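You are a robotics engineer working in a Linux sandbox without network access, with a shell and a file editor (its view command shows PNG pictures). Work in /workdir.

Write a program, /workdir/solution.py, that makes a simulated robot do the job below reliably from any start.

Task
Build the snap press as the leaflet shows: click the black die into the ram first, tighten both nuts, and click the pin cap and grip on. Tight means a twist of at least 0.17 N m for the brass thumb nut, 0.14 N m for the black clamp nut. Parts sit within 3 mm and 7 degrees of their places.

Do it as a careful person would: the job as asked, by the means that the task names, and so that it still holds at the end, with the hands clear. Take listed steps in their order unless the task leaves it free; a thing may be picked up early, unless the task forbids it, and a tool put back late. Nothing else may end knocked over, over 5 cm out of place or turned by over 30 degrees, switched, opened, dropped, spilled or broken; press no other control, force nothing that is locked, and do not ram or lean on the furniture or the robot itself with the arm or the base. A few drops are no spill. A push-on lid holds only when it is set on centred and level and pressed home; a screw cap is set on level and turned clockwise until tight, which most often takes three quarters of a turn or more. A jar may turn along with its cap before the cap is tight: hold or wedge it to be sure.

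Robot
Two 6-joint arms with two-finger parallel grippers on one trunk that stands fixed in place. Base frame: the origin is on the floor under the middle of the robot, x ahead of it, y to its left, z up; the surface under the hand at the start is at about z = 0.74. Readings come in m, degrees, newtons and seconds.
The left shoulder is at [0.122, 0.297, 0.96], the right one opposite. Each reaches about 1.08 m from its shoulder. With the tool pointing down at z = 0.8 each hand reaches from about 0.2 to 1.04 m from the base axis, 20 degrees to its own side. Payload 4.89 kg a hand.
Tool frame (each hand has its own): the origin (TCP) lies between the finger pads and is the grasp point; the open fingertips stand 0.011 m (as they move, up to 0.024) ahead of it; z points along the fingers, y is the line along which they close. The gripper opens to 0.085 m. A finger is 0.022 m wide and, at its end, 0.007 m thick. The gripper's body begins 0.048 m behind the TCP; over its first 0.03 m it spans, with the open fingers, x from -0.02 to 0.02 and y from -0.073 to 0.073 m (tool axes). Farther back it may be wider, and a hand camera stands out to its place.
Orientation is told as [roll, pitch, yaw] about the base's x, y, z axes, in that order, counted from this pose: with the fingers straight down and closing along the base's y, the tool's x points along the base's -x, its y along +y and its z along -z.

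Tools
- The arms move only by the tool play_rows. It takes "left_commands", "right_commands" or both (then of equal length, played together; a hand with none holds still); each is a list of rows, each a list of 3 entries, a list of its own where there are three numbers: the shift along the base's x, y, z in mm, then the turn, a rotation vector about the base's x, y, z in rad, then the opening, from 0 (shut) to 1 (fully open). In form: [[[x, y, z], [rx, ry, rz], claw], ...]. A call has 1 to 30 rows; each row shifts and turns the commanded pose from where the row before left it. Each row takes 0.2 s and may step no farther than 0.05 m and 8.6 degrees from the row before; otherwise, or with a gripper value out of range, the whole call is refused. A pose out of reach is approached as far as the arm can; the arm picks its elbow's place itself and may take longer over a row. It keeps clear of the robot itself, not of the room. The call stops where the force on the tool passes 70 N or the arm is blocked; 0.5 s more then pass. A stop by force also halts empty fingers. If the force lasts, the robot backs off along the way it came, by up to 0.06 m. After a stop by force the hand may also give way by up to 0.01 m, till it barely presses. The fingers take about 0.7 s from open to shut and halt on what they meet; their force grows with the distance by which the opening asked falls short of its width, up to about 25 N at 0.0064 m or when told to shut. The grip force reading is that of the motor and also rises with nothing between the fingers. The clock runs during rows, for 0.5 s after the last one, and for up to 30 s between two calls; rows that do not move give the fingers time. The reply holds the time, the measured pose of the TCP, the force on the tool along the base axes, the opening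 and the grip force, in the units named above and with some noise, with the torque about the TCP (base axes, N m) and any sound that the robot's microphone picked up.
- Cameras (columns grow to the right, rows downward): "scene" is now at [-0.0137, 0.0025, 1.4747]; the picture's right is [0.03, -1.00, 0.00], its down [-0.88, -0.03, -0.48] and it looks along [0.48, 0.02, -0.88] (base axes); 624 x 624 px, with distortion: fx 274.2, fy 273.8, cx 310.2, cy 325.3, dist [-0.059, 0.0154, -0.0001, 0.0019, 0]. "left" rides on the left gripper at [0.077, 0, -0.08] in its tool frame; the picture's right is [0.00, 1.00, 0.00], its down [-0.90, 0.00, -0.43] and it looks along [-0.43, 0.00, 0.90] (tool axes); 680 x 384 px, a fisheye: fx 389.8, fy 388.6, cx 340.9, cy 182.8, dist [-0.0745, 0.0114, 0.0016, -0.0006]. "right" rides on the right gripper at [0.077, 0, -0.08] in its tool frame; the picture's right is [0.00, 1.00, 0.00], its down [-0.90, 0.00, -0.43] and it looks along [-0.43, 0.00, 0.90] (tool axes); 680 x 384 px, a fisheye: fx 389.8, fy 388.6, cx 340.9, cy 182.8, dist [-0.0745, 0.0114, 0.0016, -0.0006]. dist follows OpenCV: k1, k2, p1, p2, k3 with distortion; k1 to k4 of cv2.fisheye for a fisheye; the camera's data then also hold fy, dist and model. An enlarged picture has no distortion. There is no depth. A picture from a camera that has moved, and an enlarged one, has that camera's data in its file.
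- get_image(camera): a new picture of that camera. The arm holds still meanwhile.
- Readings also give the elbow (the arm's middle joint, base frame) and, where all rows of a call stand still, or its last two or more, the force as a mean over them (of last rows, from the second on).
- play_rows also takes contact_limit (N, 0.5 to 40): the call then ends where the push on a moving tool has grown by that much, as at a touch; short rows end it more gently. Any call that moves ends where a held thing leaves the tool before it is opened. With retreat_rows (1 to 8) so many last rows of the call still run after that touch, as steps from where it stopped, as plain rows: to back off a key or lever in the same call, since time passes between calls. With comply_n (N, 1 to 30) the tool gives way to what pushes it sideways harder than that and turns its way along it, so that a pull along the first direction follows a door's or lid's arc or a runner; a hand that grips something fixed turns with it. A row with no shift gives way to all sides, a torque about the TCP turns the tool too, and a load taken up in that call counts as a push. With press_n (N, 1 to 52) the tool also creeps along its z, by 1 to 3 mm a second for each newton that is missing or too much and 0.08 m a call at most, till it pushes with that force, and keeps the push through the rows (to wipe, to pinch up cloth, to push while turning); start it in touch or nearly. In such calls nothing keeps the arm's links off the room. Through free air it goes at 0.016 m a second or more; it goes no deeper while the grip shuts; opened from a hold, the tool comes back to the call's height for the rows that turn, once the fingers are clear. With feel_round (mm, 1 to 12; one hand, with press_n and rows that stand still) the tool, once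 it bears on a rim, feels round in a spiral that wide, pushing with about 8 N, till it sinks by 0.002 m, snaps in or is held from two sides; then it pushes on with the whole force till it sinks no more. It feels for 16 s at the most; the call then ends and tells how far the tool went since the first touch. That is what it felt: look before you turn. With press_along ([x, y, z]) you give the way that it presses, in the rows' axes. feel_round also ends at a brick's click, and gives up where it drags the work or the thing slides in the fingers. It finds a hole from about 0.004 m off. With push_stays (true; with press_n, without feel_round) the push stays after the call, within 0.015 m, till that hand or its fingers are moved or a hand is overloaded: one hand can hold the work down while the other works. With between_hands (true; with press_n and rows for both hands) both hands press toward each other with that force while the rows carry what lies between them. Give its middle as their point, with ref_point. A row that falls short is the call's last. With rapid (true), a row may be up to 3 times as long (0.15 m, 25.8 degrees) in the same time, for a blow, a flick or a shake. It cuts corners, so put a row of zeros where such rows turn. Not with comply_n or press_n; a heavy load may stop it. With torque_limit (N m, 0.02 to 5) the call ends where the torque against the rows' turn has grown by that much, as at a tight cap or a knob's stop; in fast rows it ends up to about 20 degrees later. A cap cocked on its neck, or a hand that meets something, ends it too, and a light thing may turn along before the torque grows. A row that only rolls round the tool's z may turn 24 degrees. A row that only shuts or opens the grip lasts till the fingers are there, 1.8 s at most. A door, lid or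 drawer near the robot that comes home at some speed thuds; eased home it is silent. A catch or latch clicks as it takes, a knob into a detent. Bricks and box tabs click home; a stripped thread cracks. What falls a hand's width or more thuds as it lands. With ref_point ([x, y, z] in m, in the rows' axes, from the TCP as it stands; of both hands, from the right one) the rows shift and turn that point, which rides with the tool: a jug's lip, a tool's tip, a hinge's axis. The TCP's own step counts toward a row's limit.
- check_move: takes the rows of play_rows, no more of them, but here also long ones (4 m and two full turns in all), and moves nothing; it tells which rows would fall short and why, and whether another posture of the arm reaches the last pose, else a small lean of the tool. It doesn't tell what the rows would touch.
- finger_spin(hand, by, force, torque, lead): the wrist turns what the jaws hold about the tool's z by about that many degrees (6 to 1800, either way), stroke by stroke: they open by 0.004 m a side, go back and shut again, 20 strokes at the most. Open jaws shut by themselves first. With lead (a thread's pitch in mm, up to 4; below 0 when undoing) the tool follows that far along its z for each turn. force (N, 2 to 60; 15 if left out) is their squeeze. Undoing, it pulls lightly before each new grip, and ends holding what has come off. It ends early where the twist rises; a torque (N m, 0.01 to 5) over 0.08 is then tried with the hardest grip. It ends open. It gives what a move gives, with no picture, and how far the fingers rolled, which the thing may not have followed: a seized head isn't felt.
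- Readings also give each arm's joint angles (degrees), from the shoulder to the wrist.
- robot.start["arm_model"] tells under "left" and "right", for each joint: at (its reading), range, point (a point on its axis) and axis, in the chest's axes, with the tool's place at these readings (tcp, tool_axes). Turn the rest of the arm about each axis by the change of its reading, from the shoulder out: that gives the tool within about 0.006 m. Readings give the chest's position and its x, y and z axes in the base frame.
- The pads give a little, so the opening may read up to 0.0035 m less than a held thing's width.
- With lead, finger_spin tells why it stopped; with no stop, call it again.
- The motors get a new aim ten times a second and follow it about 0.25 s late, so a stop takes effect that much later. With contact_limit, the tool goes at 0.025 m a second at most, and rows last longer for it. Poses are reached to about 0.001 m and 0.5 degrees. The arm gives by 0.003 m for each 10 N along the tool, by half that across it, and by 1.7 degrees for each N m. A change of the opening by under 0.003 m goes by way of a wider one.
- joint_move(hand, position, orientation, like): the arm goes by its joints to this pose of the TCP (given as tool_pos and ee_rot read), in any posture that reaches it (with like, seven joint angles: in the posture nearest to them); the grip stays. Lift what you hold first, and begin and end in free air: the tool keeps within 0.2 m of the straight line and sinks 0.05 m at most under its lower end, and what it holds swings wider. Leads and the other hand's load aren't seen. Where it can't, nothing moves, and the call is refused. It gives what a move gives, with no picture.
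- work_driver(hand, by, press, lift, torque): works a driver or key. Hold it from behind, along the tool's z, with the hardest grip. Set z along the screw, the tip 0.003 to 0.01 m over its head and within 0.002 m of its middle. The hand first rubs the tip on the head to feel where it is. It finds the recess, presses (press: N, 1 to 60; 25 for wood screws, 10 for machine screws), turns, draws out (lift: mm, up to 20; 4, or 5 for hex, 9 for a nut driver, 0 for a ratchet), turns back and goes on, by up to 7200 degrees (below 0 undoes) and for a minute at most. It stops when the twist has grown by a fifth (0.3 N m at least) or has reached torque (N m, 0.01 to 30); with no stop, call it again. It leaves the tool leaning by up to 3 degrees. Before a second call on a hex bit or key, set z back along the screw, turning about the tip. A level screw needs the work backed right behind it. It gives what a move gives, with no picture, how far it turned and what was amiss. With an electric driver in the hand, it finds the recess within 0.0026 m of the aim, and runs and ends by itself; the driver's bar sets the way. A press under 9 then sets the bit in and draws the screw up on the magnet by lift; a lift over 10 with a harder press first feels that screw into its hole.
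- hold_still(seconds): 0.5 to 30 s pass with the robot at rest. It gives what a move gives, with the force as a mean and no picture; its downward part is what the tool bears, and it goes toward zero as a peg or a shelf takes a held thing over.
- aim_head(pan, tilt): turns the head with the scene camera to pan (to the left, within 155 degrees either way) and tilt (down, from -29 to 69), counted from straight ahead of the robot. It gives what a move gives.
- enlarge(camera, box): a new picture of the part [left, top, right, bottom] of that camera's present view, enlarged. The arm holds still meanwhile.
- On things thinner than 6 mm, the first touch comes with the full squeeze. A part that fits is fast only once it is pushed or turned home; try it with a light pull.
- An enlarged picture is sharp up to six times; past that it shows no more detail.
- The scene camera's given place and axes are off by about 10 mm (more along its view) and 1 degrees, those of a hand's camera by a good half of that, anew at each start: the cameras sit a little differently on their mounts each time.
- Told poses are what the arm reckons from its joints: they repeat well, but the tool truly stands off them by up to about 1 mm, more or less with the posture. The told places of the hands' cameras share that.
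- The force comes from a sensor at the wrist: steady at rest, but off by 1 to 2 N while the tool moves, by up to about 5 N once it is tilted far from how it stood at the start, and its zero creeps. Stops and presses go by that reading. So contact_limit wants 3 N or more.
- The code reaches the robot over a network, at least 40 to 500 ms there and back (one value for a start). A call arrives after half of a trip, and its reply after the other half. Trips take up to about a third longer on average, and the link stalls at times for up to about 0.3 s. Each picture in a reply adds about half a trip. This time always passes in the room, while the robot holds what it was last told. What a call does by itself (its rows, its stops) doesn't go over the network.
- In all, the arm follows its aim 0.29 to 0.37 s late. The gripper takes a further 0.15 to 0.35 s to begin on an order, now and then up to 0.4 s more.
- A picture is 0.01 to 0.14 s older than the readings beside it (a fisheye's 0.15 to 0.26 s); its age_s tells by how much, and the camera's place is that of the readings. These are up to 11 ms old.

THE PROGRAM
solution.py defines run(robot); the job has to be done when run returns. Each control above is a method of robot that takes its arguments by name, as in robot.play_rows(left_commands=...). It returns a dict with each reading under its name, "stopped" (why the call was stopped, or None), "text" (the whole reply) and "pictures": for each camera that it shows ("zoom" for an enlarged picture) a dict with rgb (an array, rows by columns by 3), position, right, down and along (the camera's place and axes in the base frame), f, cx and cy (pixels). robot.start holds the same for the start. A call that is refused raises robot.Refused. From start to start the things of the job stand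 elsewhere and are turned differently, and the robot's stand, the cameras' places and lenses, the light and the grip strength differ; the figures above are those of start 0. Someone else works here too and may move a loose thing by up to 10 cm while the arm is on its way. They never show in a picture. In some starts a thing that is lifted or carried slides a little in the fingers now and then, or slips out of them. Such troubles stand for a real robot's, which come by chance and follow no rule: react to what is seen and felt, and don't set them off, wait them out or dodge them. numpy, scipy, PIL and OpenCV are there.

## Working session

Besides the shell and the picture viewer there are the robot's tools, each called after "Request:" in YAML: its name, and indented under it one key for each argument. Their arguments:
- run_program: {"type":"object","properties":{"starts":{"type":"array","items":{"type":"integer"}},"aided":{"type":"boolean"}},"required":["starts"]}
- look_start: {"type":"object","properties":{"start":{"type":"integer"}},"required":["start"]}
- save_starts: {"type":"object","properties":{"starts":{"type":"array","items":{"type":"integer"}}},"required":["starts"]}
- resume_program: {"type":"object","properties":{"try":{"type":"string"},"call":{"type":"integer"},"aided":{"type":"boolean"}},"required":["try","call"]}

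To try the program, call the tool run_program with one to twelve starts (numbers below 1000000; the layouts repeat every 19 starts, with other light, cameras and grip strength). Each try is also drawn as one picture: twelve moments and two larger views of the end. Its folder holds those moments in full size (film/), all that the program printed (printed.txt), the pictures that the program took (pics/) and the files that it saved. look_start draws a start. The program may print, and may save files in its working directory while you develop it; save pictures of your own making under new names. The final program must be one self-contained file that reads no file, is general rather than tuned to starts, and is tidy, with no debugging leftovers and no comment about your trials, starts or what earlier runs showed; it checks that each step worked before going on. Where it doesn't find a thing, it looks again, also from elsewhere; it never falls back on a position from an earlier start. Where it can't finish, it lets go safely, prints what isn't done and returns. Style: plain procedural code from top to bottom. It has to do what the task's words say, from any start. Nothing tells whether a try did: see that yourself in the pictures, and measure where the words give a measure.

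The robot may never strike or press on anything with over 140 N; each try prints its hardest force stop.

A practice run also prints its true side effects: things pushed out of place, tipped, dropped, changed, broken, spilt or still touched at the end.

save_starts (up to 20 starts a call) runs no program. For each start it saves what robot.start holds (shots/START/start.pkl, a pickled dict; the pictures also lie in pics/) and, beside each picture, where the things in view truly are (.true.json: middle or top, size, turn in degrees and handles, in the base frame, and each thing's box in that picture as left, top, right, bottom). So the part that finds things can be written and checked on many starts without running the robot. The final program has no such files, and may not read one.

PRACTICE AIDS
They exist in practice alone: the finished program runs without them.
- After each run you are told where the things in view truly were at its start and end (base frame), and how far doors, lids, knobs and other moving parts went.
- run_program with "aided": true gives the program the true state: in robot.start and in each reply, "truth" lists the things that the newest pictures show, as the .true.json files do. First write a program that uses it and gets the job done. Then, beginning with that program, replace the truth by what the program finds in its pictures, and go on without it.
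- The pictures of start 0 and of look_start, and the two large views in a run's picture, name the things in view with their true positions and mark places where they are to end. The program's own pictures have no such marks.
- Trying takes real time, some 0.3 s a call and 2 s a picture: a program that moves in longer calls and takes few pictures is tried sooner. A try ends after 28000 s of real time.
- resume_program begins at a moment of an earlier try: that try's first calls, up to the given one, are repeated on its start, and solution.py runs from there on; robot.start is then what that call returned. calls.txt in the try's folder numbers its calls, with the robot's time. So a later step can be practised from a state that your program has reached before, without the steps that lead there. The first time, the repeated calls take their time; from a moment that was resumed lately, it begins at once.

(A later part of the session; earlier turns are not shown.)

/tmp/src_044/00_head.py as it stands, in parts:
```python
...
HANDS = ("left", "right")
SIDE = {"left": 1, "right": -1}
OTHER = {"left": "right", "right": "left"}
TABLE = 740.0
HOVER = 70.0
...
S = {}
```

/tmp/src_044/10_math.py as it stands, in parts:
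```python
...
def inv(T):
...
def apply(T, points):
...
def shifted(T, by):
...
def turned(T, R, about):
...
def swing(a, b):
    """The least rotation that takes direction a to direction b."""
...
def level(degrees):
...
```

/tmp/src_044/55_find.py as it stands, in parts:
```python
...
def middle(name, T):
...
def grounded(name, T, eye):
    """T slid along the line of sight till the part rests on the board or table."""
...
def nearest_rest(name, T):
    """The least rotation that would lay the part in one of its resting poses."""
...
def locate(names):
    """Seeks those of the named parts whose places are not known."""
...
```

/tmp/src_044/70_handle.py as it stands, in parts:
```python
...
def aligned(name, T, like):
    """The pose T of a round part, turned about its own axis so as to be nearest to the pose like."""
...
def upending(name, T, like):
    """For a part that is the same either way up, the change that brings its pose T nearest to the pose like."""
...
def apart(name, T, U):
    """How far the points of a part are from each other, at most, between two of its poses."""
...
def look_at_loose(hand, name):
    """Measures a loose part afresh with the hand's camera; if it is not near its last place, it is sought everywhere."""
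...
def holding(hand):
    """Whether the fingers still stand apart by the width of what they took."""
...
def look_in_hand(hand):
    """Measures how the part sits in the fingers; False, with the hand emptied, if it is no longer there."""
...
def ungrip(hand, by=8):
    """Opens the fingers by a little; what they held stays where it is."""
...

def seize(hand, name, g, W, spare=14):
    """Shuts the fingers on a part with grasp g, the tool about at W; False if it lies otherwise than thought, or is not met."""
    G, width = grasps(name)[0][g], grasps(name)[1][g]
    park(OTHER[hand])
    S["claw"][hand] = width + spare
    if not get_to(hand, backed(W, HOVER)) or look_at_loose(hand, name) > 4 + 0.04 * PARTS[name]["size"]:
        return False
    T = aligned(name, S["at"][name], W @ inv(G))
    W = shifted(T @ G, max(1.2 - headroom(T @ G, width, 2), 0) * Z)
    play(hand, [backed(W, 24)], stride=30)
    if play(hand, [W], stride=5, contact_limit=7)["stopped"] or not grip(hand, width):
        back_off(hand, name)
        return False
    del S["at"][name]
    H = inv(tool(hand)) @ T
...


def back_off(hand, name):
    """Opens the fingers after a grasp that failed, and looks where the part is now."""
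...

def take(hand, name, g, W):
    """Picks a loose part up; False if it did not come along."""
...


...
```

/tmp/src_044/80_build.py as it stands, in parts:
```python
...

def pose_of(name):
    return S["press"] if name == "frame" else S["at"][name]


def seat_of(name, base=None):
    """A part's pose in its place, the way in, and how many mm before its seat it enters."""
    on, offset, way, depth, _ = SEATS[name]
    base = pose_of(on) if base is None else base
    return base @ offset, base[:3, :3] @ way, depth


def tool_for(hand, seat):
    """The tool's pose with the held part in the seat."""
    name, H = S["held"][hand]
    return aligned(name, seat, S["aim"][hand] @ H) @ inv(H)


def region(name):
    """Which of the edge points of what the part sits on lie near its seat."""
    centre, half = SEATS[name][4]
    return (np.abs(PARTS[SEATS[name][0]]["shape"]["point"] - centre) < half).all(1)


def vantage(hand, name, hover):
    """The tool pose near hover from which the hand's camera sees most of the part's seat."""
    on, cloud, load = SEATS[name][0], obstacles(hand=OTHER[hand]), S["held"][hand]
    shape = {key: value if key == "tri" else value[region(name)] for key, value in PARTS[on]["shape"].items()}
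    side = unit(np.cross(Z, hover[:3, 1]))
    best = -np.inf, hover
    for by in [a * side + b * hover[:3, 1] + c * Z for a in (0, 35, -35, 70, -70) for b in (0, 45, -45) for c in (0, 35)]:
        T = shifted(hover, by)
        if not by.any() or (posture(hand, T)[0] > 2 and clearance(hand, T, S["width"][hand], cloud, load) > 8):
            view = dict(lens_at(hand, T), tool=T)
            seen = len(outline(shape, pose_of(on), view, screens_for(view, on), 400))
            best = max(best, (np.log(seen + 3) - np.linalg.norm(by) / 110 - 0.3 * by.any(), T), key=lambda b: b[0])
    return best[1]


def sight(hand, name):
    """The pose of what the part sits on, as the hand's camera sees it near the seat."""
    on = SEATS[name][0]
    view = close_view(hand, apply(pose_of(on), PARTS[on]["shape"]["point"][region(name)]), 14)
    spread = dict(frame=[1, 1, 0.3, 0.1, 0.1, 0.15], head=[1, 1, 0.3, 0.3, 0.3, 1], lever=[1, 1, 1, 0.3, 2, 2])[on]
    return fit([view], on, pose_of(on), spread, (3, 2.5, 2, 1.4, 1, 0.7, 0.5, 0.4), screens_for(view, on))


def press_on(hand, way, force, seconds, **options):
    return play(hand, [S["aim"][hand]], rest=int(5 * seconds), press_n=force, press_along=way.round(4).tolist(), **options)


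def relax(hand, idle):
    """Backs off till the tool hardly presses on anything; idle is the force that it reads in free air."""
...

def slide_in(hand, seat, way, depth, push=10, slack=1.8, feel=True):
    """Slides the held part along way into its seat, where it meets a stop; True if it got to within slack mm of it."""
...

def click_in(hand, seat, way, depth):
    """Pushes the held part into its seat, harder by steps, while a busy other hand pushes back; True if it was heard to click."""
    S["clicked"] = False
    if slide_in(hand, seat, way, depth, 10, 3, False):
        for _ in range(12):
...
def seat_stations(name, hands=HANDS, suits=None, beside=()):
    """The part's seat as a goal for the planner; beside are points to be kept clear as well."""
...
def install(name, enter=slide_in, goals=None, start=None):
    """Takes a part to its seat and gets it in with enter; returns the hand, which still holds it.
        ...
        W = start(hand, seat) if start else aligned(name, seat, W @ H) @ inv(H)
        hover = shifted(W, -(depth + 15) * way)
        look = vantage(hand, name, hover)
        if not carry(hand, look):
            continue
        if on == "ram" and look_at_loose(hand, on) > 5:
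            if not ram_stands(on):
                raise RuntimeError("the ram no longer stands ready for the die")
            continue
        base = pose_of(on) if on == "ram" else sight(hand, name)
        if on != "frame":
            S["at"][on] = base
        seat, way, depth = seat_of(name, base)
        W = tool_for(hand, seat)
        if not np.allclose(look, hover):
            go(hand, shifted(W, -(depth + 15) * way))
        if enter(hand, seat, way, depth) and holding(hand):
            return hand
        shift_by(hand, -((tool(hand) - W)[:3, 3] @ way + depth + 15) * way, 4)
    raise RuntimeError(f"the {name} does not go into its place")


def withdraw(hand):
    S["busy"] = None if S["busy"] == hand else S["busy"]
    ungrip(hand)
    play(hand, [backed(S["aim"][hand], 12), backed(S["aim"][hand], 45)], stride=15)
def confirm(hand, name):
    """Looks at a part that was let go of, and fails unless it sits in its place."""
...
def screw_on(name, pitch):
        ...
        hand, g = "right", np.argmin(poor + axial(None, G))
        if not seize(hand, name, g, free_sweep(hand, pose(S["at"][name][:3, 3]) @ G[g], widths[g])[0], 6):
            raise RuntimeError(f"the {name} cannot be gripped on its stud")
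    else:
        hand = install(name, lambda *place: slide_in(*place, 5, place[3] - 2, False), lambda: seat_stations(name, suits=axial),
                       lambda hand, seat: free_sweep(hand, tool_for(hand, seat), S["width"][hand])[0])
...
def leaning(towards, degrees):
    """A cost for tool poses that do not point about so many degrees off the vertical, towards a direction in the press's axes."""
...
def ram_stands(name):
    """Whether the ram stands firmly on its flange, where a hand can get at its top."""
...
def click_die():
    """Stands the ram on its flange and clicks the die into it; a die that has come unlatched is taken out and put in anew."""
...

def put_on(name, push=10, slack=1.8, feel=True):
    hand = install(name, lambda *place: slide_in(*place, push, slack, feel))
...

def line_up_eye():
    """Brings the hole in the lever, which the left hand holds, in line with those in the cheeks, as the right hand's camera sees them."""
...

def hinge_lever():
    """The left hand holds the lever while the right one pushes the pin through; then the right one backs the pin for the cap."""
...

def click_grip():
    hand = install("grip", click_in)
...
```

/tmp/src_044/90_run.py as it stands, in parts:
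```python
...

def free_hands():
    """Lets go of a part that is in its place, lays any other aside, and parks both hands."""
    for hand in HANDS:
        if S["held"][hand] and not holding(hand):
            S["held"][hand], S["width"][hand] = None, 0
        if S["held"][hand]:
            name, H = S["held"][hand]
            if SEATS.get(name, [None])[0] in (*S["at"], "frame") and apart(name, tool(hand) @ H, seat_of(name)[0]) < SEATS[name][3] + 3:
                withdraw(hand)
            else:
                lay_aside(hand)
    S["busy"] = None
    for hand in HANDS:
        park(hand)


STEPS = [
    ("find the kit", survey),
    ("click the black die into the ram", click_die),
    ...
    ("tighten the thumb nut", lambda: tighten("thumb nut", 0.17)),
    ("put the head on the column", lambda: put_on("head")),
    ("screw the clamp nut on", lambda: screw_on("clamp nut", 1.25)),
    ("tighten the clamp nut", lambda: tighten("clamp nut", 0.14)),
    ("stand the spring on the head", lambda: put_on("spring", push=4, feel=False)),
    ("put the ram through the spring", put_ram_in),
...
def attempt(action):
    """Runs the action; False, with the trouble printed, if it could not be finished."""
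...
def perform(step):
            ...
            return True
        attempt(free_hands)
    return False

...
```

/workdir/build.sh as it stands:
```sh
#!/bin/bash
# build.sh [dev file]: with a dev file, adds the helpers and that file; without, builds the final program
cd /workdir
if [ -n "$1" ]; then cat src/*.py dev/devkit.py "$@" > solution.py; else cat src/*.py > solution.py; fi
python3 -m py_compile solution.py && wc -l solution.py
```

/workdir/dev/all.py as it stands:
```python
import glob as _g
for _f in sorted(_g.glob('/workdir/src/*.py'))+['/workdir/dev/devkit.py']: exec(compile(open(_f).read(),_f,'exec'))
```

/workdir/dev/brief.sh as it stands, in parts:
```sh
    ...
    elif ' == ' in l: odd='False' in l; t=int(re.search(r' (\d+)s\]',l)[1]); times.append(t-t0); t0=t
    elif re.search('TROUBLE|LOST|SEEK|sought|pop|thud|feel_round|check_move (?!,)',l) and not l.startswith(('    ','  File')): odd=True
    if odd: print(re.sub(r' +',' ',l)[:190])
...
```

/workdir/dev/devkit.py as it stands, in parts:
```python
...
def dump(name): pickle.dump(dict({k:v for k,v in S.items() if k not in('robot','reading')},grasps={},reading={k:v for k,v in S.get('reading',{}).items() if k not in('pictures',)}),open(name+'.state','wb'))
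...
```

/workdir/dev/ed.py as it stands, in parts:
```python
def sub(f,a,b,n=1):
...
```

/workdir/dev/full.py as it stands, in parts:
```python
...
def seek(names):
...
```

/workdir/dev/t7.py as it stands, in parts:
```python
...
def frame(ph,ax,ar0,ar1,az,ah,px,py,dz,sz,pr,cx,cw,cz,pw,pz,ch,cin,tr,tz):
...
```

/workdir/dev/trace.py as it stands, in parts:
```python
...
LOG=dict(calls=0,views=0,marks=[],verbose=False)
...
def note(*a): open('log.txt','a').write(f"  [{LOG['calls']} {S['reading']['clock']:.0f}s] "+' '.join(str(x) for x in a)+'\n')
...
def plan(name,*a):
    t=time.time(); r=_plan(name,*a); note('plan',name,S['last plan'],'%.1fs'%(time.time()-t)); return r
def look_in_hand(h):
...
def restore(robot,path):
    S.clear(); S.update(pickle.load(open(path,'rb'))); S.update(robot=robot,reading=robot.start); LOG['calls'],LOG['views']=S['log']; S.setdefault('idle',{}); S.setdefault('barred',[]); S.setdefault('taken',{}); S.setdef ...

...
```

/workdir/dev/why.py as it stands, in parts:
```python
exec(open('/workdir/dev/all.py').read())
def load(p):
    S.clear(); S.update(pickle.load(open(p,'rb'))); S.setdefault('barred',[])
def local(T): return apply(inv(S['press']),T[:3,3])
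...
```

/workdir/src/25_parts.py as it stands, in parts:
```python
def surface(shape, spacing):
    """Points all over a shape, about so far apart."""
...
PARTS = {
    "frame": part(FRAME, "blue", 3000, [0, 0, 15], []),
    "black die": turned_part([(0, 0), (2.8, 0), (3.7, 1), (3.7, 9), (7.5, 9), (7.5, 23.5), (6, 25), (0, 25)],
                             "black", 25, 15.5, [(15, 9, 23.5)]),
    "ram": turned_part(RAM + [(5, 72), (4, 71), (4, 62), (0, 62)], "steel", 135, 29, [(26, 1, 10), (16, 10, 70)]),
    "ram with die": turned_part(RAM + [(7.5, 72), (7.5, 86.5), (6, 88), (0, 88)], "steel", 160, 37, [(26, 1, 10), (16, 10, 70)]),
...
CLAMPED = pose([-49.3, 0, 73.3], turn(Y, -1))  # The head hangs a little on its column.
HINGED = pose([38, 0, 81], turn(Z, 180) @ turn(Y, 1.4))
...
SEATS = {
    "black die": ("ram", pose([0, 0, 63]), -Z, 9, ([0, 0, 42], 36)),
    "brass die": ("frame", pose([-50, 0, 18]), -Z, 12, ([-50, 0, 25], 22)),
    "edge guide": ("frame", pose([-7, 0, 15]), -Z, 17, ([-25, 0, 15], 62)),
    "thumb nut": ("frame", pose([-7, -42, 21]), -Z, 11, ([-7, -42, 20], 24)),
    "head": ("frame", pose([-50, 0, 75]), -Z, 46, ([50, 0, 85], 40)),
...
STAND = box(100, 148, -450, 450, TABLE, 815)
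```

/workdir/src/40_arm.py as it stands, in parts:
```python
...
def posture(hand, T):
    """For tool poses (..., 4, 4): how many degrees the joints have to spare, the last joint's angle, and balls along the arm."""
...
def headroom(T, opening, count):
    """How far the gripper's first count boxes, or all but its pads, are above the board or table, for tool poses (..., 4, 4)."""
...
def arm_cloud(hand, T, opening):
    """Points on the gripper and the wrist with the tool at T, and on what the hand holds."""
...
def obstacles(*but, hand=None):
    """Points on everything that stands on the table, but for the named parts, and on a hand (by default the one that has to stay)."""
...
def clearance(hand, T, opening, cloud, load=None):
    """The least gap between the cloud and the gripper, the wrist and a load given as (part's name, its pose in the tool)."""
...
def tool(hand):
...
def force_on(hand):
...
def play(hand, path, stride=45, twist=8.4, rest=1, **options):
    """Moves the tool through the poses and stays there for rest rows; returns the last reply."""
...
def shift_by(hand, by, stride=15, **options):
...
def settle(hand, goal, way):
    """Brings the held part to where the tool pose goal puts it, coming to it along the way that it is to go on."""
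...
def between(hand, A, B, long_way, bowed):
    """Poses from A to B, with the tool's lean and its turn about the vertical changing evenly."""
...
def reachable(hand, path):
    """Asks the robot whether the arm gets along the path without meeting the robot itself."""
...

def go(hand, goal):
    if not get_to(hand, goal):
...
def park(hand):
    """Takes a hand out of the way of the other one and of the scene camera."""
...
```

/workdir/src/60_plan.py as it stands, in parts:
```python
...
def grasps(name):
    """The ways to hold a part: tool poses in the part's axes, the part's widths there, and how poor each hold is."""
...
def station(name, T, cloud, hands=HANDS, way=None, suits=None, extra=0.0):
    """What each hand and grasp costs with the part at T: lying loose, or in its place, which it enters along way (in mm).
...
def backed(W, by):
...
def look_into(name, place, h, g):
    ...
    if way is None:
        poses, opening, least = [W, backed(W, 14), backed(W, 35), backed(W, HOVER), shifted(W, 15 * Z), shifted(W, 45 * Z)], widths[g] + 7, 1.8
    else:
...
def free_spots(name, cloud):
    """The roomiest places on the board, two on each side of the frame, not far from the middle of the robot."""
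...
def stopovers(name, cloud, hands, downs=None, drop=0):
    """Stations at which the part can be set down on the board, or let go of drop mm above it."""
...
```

```bash
cd /workdir; cat > /tmp/ed2.py <<'E'
exec(open('dev/ed.py').read())
def cut(f,start,end,new):
    f='/workdir/'+f; s=open(f).read(); i=s.index(start); j=s.index(end,i) if end else len(s); open(f,'w').write(s[:i]+new+s[j:])
sub('src/70_handle.py','''def seize(hand, name, g, W, spare=14):
    """Shuts the fingers on a part with grasp g, the tool about at W; False if it lies otherwise than thought, or is not met."""
    G, width = grasps(name)[0][g], grasps(name)[1][g]
    park(OTHER[hand])
    S["claw"][hand] = width + spare
    if not get_to(hand, backed(W, HOVER)) or look_at_loose(hand, name) > 4 + 0.04 * PARTS[name]["size"]:
        return False
    T = aligned(name, S["at"][name], W @ inv(G))
    W = shifted(T @ G, max(1.2 - headroom(T @ G, width, 2), 0) * Z)
    play(hand, [backed(W, 24)], stride=30)
''','''def seize(hand, name, g, W):
    """Shuts the fingers on a part with grasp g, the tool about at W; False if it lies otherwise than thought, or is not met."""
    G, width, cloud = grasps(name)[0][g], grasps(name)[1][g], obstacles(name)
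    room = lambda spare: min(headroom(W, width + spare, None) + 1, *(clearance(hand, backed(W, by), width + spare, cloud) for by in (0, 14, 35)))
    park(OTHER[hand])
    S["claw"][hand] = width + next((spare for spare in (14, 10) if room(spare) > 4), 7)
    if not get_to(hand, backed(W, HOVER)) or look_at_loose(hand, name) > 4 + 0.04 * PARTS[name]["size"]:
        return False
    T = aligned(name, S["at"][name], W @ inv(G))
    W = shifted(T @ G, max(1.2 - headroom(T @ G, width, 2), 0) * Z)
    if not can_finish(hand, W):
        return False
    play(hand, [backed(W, 24)], stride=30)
''')
sub('src/40_arm.py','''def go(hand, goal):''','''def can_finish(hand, goal):
    """Whether the arm gets the last bit of the way, straight to the goal; if not, the goal is barred."""
    if reachable(hand, between(hand, S["aim"][hand], goal, False, False)):
        return True
    S["barred"].append((hand, goal))
    return False


def go(hand, goal):''')
cut('src/70_handle.py','def take(hand',None,'''def seat_of(name, base=None):
    """A part's pose in its place, the way in, and how many mm before its seat it enters."""
    on, offset, way, depth, _ = SEATS[name]
    base = pose_of(on) if base is None else base
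    return base @ offset, base[:3, :3] @ way, depth


def pose_of(name):
    return S["press"] if name == "frame" else S["at"][name]


def engaged(name, T):
    """Whether a part at T is in its place, or part of the way in."""
    if name not in SEATS or SEATS[name][0] not in (*S["at"], "frame"):
        return False
    seat, way, depth = seat_of(name)
    return apart(name, T @ upending(name, T, seat), seat) < depth + 3 and np.linalg.norm(np.cross(middle(name, T) - middle(name, seat), way)) < 5


def draw_out(hand):
    """Draws the held part back out of its place."""
    name, H = S["held"][hand]
    seat, way, depth = seat_of(name)
    shift_by(hand, -(middle(name, tool(hand) @ H) - middle(name, seat)) @ way * way - (depth + 15) * way, 4)


def take(hand, name, g, W):
    """Picks a part up; False if it did not come along."""
    if not seize(hand, name, g, W):
        return False
    W, T = S["aim"][hand], tool(hand) @ S["held"][hand][1]
    S["taken"][hand] = W
    if engaged(name, T):
        draw_out(hand)
    else:
        play(hand, [shifted(W, h * Z) for h in (2, 5, 12, 45)], stride=15)
    if not look_in_hand(hand):
        S["at"][name] = T
        back_off(hand, name)
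    return bool(S["held"][hand])


def carry(hand, W):
    """Takes the held part to the tool pose W and measures it there; False if there is no way, or if it fell and had to be sought."""
    name = S["held"][hand][0]
    try:
        arrived = get_to(hand, W)
    except RuntimeError:
        if holding(hand):
            raise
    if look_in_hand(hand):
        return arrived
    seek([name])
    return False


def feel_down(hand):
    """Lowers the held part by small steps till it bears on something, and lets go of it."""
    name, idle = S["held"][hand][0], force_on(hand)
    for _ in range(18):
        shift_by(hand, -0.55 * Z, rest=2)
        if (force_on(hand) - idle)[2] > 1.4:
            break
    ungrip(hand, 12)
    S["at"][name] = grounded(name, S["at"][name], middle(name, S["at"][name]) + Z)
    play(hand, [backed(S["aim"][hand], 12), backed(S["aim"][hand], HOVER)], stride=15)
    look_at_loose(hand, name)


def set_down(hand, W):
    """Lowers the held part on to the board with the tool about at W, lets go and backs away; False if it is still in the hand."""
    name, H = S["held"][hand]
    T = W @ H
    if carry(hand, shifted(W, 30 * Z)):
        H = S["held"][hand][1]
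        T = turned(W @ H, nearest_rest(name, W @ H), middle(name, T))
        if name == "ram with die":
            T = turned(T, swing(T[:3, 2], T[:3, 2] + 0.07 * Z), middle(name, T))  # A push from the side would unlatch the die.
        gap = min(apply(T, PARTS[name]["skin"])[:, 2].min() - S["press"][2, 3], headroom(T @ inv(H), S["width"][hand], 3))
        W = shifted(T @ inv(H), (3 - gap) * Z)
        play(hand, [shifted(W, 6 * Z), shifted(W, 4 * Z), shifted(W, 2 * Z), W], stride=5, twist=4, rest=3, contact_limit=7)
        feel_down(hand)
    return not S["held"][hand]


def lay_aside(hand):
    """Sets what the hand holds down on a free spot, turned as it was when it was taken, or else on what is under it."""
    if S["held"][hand]:
        name, H = S["held"][hand]
        cloud, W = obstacles(), S["taken"][hand]
        for spot in sorted(free_spots(name, cloud), key=lambda spot: -SIDE[hand] * (spot - S["press"][:3, 3])[1]) + [middle(name, W @ H)]:
            there = shifted(W, (spot - middle(name, W @ H)) * [1, 1, 0])
            if posture(hand, there)[0] > 1 and clearance(hand, there, S["width"][hand] + 12, cloud) > 1 and set_down(hand, there):
                return
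        shift_by(hand, (TABLE - tool(hand)[2, 3]) * Z, 3, contact_limit=6)
        feel_down(hand)


def make_room(name, hands):
    """Moves the nearest loose neighbour of a part that no hand can get at to a free spot."""
    gaps = {other: cKDTree(apply(T, PARTS[other]["cloud"])).query(apply(S["at"][name], PARTS[name]["skin"]))[0].min()
            for other, T in S["at"].items() if other != name and not engaged(other, T)}
    for other in sorted((other for other in gaps if gaps[other] < 75), key=gaps.get):
        leg = plan(other, stopovers(other, obstacles(), hands), hands)
        if leg:
            return take(leg[0], other, *leg[1:3]) and (set_down(leg[0], leg[3]) or lay_aside(leg[0]))
    raise RuntimeError(f"no hand can take the {name} to its place")


def bring(name, goals, pick=True):
    """Gets the part into a hand so that it can go to one of goals(); returns the hand and the tool's pose at that goal.

    Without pick, the part is only laid where a hand can take it up in that way while the other one is busy at the frame.
    """
    latched, hands = S["clicked"], [hand for hand in HANDS if hand != S["busy"]]
    for _ in range(12):
        locate([name])
        leg = plan(name, goals(), hands, bool(S["busy"]) or not pick)
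        if not leg:
            make_room(name, hands)
            continue
        hand, g, W, then, last = leg
        if last and not pick:
            return hand, then
        if take(hand, name, g, W):
            if last:
                return hand, then
            if not set_down(hand, then):
                lay_aside(hand)
        if latched and not S["clicked"]:
            raise RuntimeError(f"a latch came undone as the {name} was moved")
    raise RuntimeError(f"the {name} cannot be picked up")
''')
cut('src/80_build.py','def pose_of(name)','def tool_for','')
sub('src/80_build.py','head=[1, 1, 0.3, 0.3, 0.3, 1]','head=[1, 1, 0.15, 0.1, 0.1, 0.8]')
cut('src/80_build.py','def press_on','def relax','')
cut('src/80_build.py','def slide_in','def click_in','''def push_home(hand, W, way, push):
    """Moves the tool along way to W, yielding to the side, till it meets a push of so many newtons; returns how far short it stays."""
    short = lambda: (W - tool(hand))[:3, 3] @ way
    for _ in range(4):
        if not shift_by(hand, (short() + 0.3 * push) * way, push / 6, rest=2, contact_limit=push)["stopped"]:
            break
        for _ in range(12):
            load = force_on(hand) - S["idle"][hand]
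            if -load @ way > push:
                return short()
            aside = load - (load @ way) * way
            shift_by(hand, 0.8 * way + 0.1 * aside * (np.linalg.norm(aside) > 2), rest=2)
    return short()


def slide_in(hand, seat, way, depth, push=10, slack=1.8):
    """Slides the held part along way into its seat, trying all round where it sticks; True if it got to within slack mm of it."""
    W = tool_for(hand, seat)
    settle(hand, shifted(W, -(depth + 3) * way), way)
    S["idle"][hand] = force_on(hand)
    for yaw in range(0, 420, 60):
        short = push_home(hand, W, way, push)
        relax(hand, S["idle"][hand])
        if short < slack or not holding(hand):
            return short < slack
        shift_by(hand, -2.5 * way)
        play(hand, [shifted(W, 2.2 * swing(Z, way) @ level(yaw) - (short + 3.5) * way)], stride=0.8, contact_limit=4)
    return False


''')
sub('src/80_build.py','slide_in(hand, seat, way, depth, 10, 3, False)','slide_in(hand, seat, way, depth, 10, 3)')
cut('src/80_build.py','        hover = shifted(W, -(depth + 15) * way)','def withdraw','''        hover = shifted(W, -(depth + 15) * way)
        look = vantage(hand, name, hover)
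        if not carry(hand, look):
            lay_aside(hand)
            continue
        if on == "ram" and look_at_loose(hand, on) > 5:
            if not ram_stands(on):
                raise RuntimeError("the ram no longer stands ready for the die")
            continue
        base = pose_of(on) if on == "ram" else sight(hand, name)
        if on != "frame":
            S["at"][on] = base
        seat, way, depth = seat_of(name, base)
        W = tool_for(hand, seat)
        if not ((np.allclose(look, hover) or carry(hand, shifted(W, -(depth + 15) * way))) and can_finish(hand, W)):
            lay_aside(hand)
        elif enter(hand, seat, way, depth) and holding(hand):
            return hand
        else:
            draw_out(hand)
    raise RuntimeError(f"the {name} does not go into its place")


''')
sub('src/80_build.py',"widths[g])[0], 6):","widths[g])[0]):")
sub('src/80_build.py',"slide_in(*place, 5, place[3] - 2, False)","slide_in(*place, 5, place[3] - 2)")
cut('src/80_build.py','def put_on','def line_up_eye','''def put_on(name, push=10, slack=1.8):
    hand = install(name, lambda *place: slide_in(*place, push, slack))
    withdraw(hand)
    confirm(hand, name)


def put_head_on():
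    put_on("head", 12)
    S["at"]["head"] = S["press"] @ CLAMPED


def put_ram_in():
    click_die()
    hand = install("ram with die", lambda *place: slide_in(*place, 5, 4))
    if not S["clicked"]:
        draw_out(hand)
        raise RuntimeError("the black die came unlatched on its way in")
    withdraw(hand)
    confirm(hand, "ram with die")


''')
cut('src/80_build.py','def hinge_lever','def click_grip','''def pin_stations():
    return seat_stations("pin", ["right"], leaning(Y, 40))


def cap_stations(pin_tool):
    """The cap's seat for the left hand, with room to spare beside the right one, which is at pin_tool."""
    return seat_stations("cap", ["left"], leaning(-Y, 40), [arm_cloud("right", shifted(pin_tool, 5 * S["press"][:3, 1]), 45)])


def hinge_lever():
    """The left hand holds the lever while the right one pushes the pin through; then the right one backs the pin for the cap."""
    W = bring("pin", pin_stations, pick=False)[1]
    bring("cap", lambda: cap_stations(W), pick=False)
    room = [arm_cloud("right", shifted(W, -back * S["press"][:3, 1]), 45) for back in (0, 50)]
    S["busy"] = install("lever", probe_in, lambda: seat_stations("lever", ["left"], leaning(X, 20), room))
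    line_up_eye()
    install("pin", lambda *place: slide_in(*place, 7, 2.5), pin_stations)
    withdraw("left")
    S["at"]["lever"], S["busy"] = S["at"]["head"] @ HINGED, "right"


def back_pin():
    """Takes hold of the pin's head again and pushes the pin home."""
    leg = plan("pin", pin_stations(), ["right"])
    if leg:
        bring("cap", lambda: cap_stations(leg[2]), pick=False)
    if not (leg and seize("right", "pin", *leg[1:3])):
        raise RuntimeError("the pin cannot be gripped in its place")
    seat, way, _ = seat_of("pin")
    S["busy"], S["idle"]["right"] = "right", force_on("right")
    push_home("right", tool_for("right", seat), way, 7)
    relax("right", S["idle"]["right"])


def click_cap():
    if not S["held"]["right"]:
        back_pin()
    install("cap", click_in, lambda: cap_stations(tool("right")))
    for hand in HANDS:
        withdraw(hand)
    confirm("left", "cap")
    confirm("right", "pin")


''')
cut('src/90_run.py','def free_hands','STEPS = ','''def free_hands():
    """Lets go of a part that stays in its place by itself, lays any other aside, and parks both hands."""
    for hand in ("right", "left") if S["busy"] == "left" else HANDS:
        if S["held"][hand] and not holding(hand):
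            S["held"][hand], S["width"][hand] = None, 0
        if S["held"][hand] and engaged(S["held"][hand][0], tool(hand) @ S["held"][hand][1]):
            if S["held"][hand][0] in ("thumb nut", "clamp nut") or S["busy"] == hand == "right":
                withdraw(hand)
            else:
                draw_out(hand)
        S["busy"] = None if S["busy"] == hand else S["busy"]
        lay_aside(hand)
    S["busy"] = None
    for hand in HANDS:
        park(hand)


''')
sub('src/90_run.py','lambda: put_on("head")','put_head_on')
sub('src/90_run.py','put_on("spring", push=4, feel=False)','put_on("spring", 4, 3)')
sub('src/90_run.py','''        attempt(free_hands)
    return False''','''        if not any(attempt(free_hands) for _ in range(3)):
            break
    return False''')
sub('dev/trace.py',"note('plan',name,S['last plan'],","note('plan',name,r and S['last plan'],")
sub('dev/trace.py',"S.setdefault('idle',{});","S['stand']=surface(STAND,20); S.setdefault('idle',{});")
sub('dev/why.py',"S.setdefault('barred',[])","S.setdefault('barred',[]); S['stand']=surface(STAND,20)")
E
python3 /tmp/ed2.py && cat >> dev/trace.py <<'E'
_push_home=push_home
def push_home(h,W,way,push):
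    k=LOG['calls']; r=_push_home(h,W,way,push); note('push','short %.1f'%r,'calls',LOG['calls']-k,'aside',(tool(h)-W)[:3,3]+r*way,'load',force_on(h)-S['idle'][h]); return r
_get_to,_make_room,_lay_aside=get_to,make_room,lay_aside
def get_to(h,g):
    r=_get_to(h,g)
    if not r: note('NOWAY',h,local(g),g[:3,2]); S['goal']=(h,g); dump('noway%d'%LOG['calls'])
    return r
def make_room(n,h):
    note('ROOM',n,local(S['at'][n])); dump('room%d'%LOG['calls']); return _make_room(n,h)
def lay_aside(h):
    if S['held'][h]: note('ASIDE',S['held'][h][0])
    return _lay_aside(h)
E
sed -i "s/elif re.search('TROUBLE|/elif ' push ' in l: odd=float(re.search(r'short (-?[\\\\d.]+)',l)[1])>1.8 and not 6<float(re.search(r'short (-?[\\\\d.]+)',l)[1])<9\n    elif re.search('NOWAY|ROOM|ASIDE|TROUBLE|/" dev/brief.sh
./build.sh dev/trace.py dev/full.py
cat > /tmp/e.py <<'E'
exec(open('dev/why.py').read())
def tryplan(state,name,goals,hands=HANDS,own=False):
    load(state); t=time.time(); r=plan(name,goals(),hands,own); print(state[5:],name,r and S['last plan'],r and grasps(name)[1][r[1]],'%.1fs'%(time.time()-t),len(grasps(name)[0]))
import glob
tryplan('runs/044_start7/trouble70.state','brass die',lambda:seat_stations('brass die'))
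tryplan(sorted(glob.glob('runs/044_start2/trouble*'))[0],'pin',pin_stations,HANDS,True)
tryplan(sorted(glob.glob('runs/044_start18/trouble*'))[0],'black die',lambda:seat_stations('black die'))
tryplan('runs/044_start9/step2.state','edge guide',lambda:seat_stations('edge guide'))
load('runs/044_start6/trouble533.state'); n,H=S['held']['left']; seat,way,depth=seat_of('cap'); print(S['busy'],tool('right')[:3,2],local(tool('right')),local(tool('left')))
E
python3 /tmp/e.py
```

```text
2273 solution.py
044_start7/trouble70.state brass die (19.0, [('right', 15), ('right', 15), ('right', 60), ('right', 30), ('right', 45), ('right', 45)]) 22 69.4s 1410
044_start2/trouble375.state pin None None 43.6s 2709
044_start18/trouble62.state black die (11.3, [('left', 0), ('left', 0), ('left', 60), ('left', 30)]) 25 7.5s 1618
044_start9/step2.state edge guide (10.8, [('left', 62), ('left', 60), ('left', 0), ('left', 0)]) 44 5.5s 2092
right [-0.26 -0.01 -0.97] [ -7.29 -26.72 173.31] [  5.17 249.82 340.31]
```

```bash
cd /workdir; cat > /tmp/e.py <<'E'
exec(open('dev/why.py').read())
load('runs/044_start2/trouble375.state')
name='pin'; print({n:local(T).round() for n,T in S['at'].items()})
cloud=obstacles(name); st=station(name,S['at'][name],cloud); G,widths,poor=grasps(name)
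idx=np.argwhere(np.isfinite(st['cost'])); out=[]
for h,g,s in idx[np.random.default_rng(0).permutation(len(idx))[:900]]:
    W=st['spins'][s]@G[g]; gs=[clearance(HANDS[h],T,widths[g]+7,cloud) for T in (W,backed(W,14),backed(W,35),backed(W,70),shifted(W,15*Z),shifted(W,45*Z))]
    out.append((min(gs),np.array(gs).round(1),round(clearance(HANDS[h],W,widths[g],cloud),1),widths[g],HANDS[h],W[:3,2].round(2),local(W).round()))
for o in sorted(out,key=lambda o:-o[0])[:8]: print(*o[1:])
E
python3 /tmp/e.py
```

```text
{'lever': array([  70., -110.,   22.]), 'pin': array([ -30., -176.,   18.]), 'cap': array([-107., -407.,    0.]), 'grip': array([  27., -259.,    0.]), 'brass die': array([-50.,   0.,  18.]), 'edge guide': array([-8., -0., 17.]), 'thumb nut': array([ -8., -42.,  22.]), 'head': array([-49.,  -0.,  74.]), 'clamp nut': array([ 50.,  -0., 111.]), 'spring': array([-49.,  -1., 109.]), 'ram with die': array([-50.,  -1., 146.])}
[ 1.5  9.5 17.5 36.2 14.5 38.2] 1.5 8 right [ 0.    0.5  -0.87] [ -30. -205.   40.]
[ 0.  11.9 19.3 38.  13.  40.7] 0.0 8 right [ 0.    0.5  -0.87] [ -30. -202.   40.]
[ 0.   8.8 16.6 35.7 13.  37.6] 0.0 8 right [ 0.    0.5  -0.87] [ -30. -204.   39.]
[ 0.  11.9 19.3 38.  13.  40.7] 0.0 8 right [ 0.    0.5  -0.87] [ -30. -202.   40.]
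[ 0.   8.8 16.6 35.7 13.  37.6] 0.0 8 right [ 0.    0.5  -0.87] [ -30. -204.   39.]
[ 0.   0.  10.7 24.3  0.6 25.5] 0.0 20 right [ 0.    0.5  -0.87] [ -30. -224.   34.]
[ 0.   6.6 19.7 13.7  5.6 33.7] 0.0 20 right [-0.   -0.5  -0.87] [ -30. -209.   33.]
[ 0.   0.  11.8 24.9  0.  12.7] 0.0 20 right [ 0.    0.71 -0.71] [ -30. -244.   28.]
```

```bash
cd /workdir; sed -i 's/widths\[g\] + 7, 1.8/widths[g] + 7, 1.3/' src/60_plan.py; ./build.sh dev/trace.py dev/full.py; python3 -m pyflakes solution.py 2>/dev/null | head
```

```text
2273 solution.py
```

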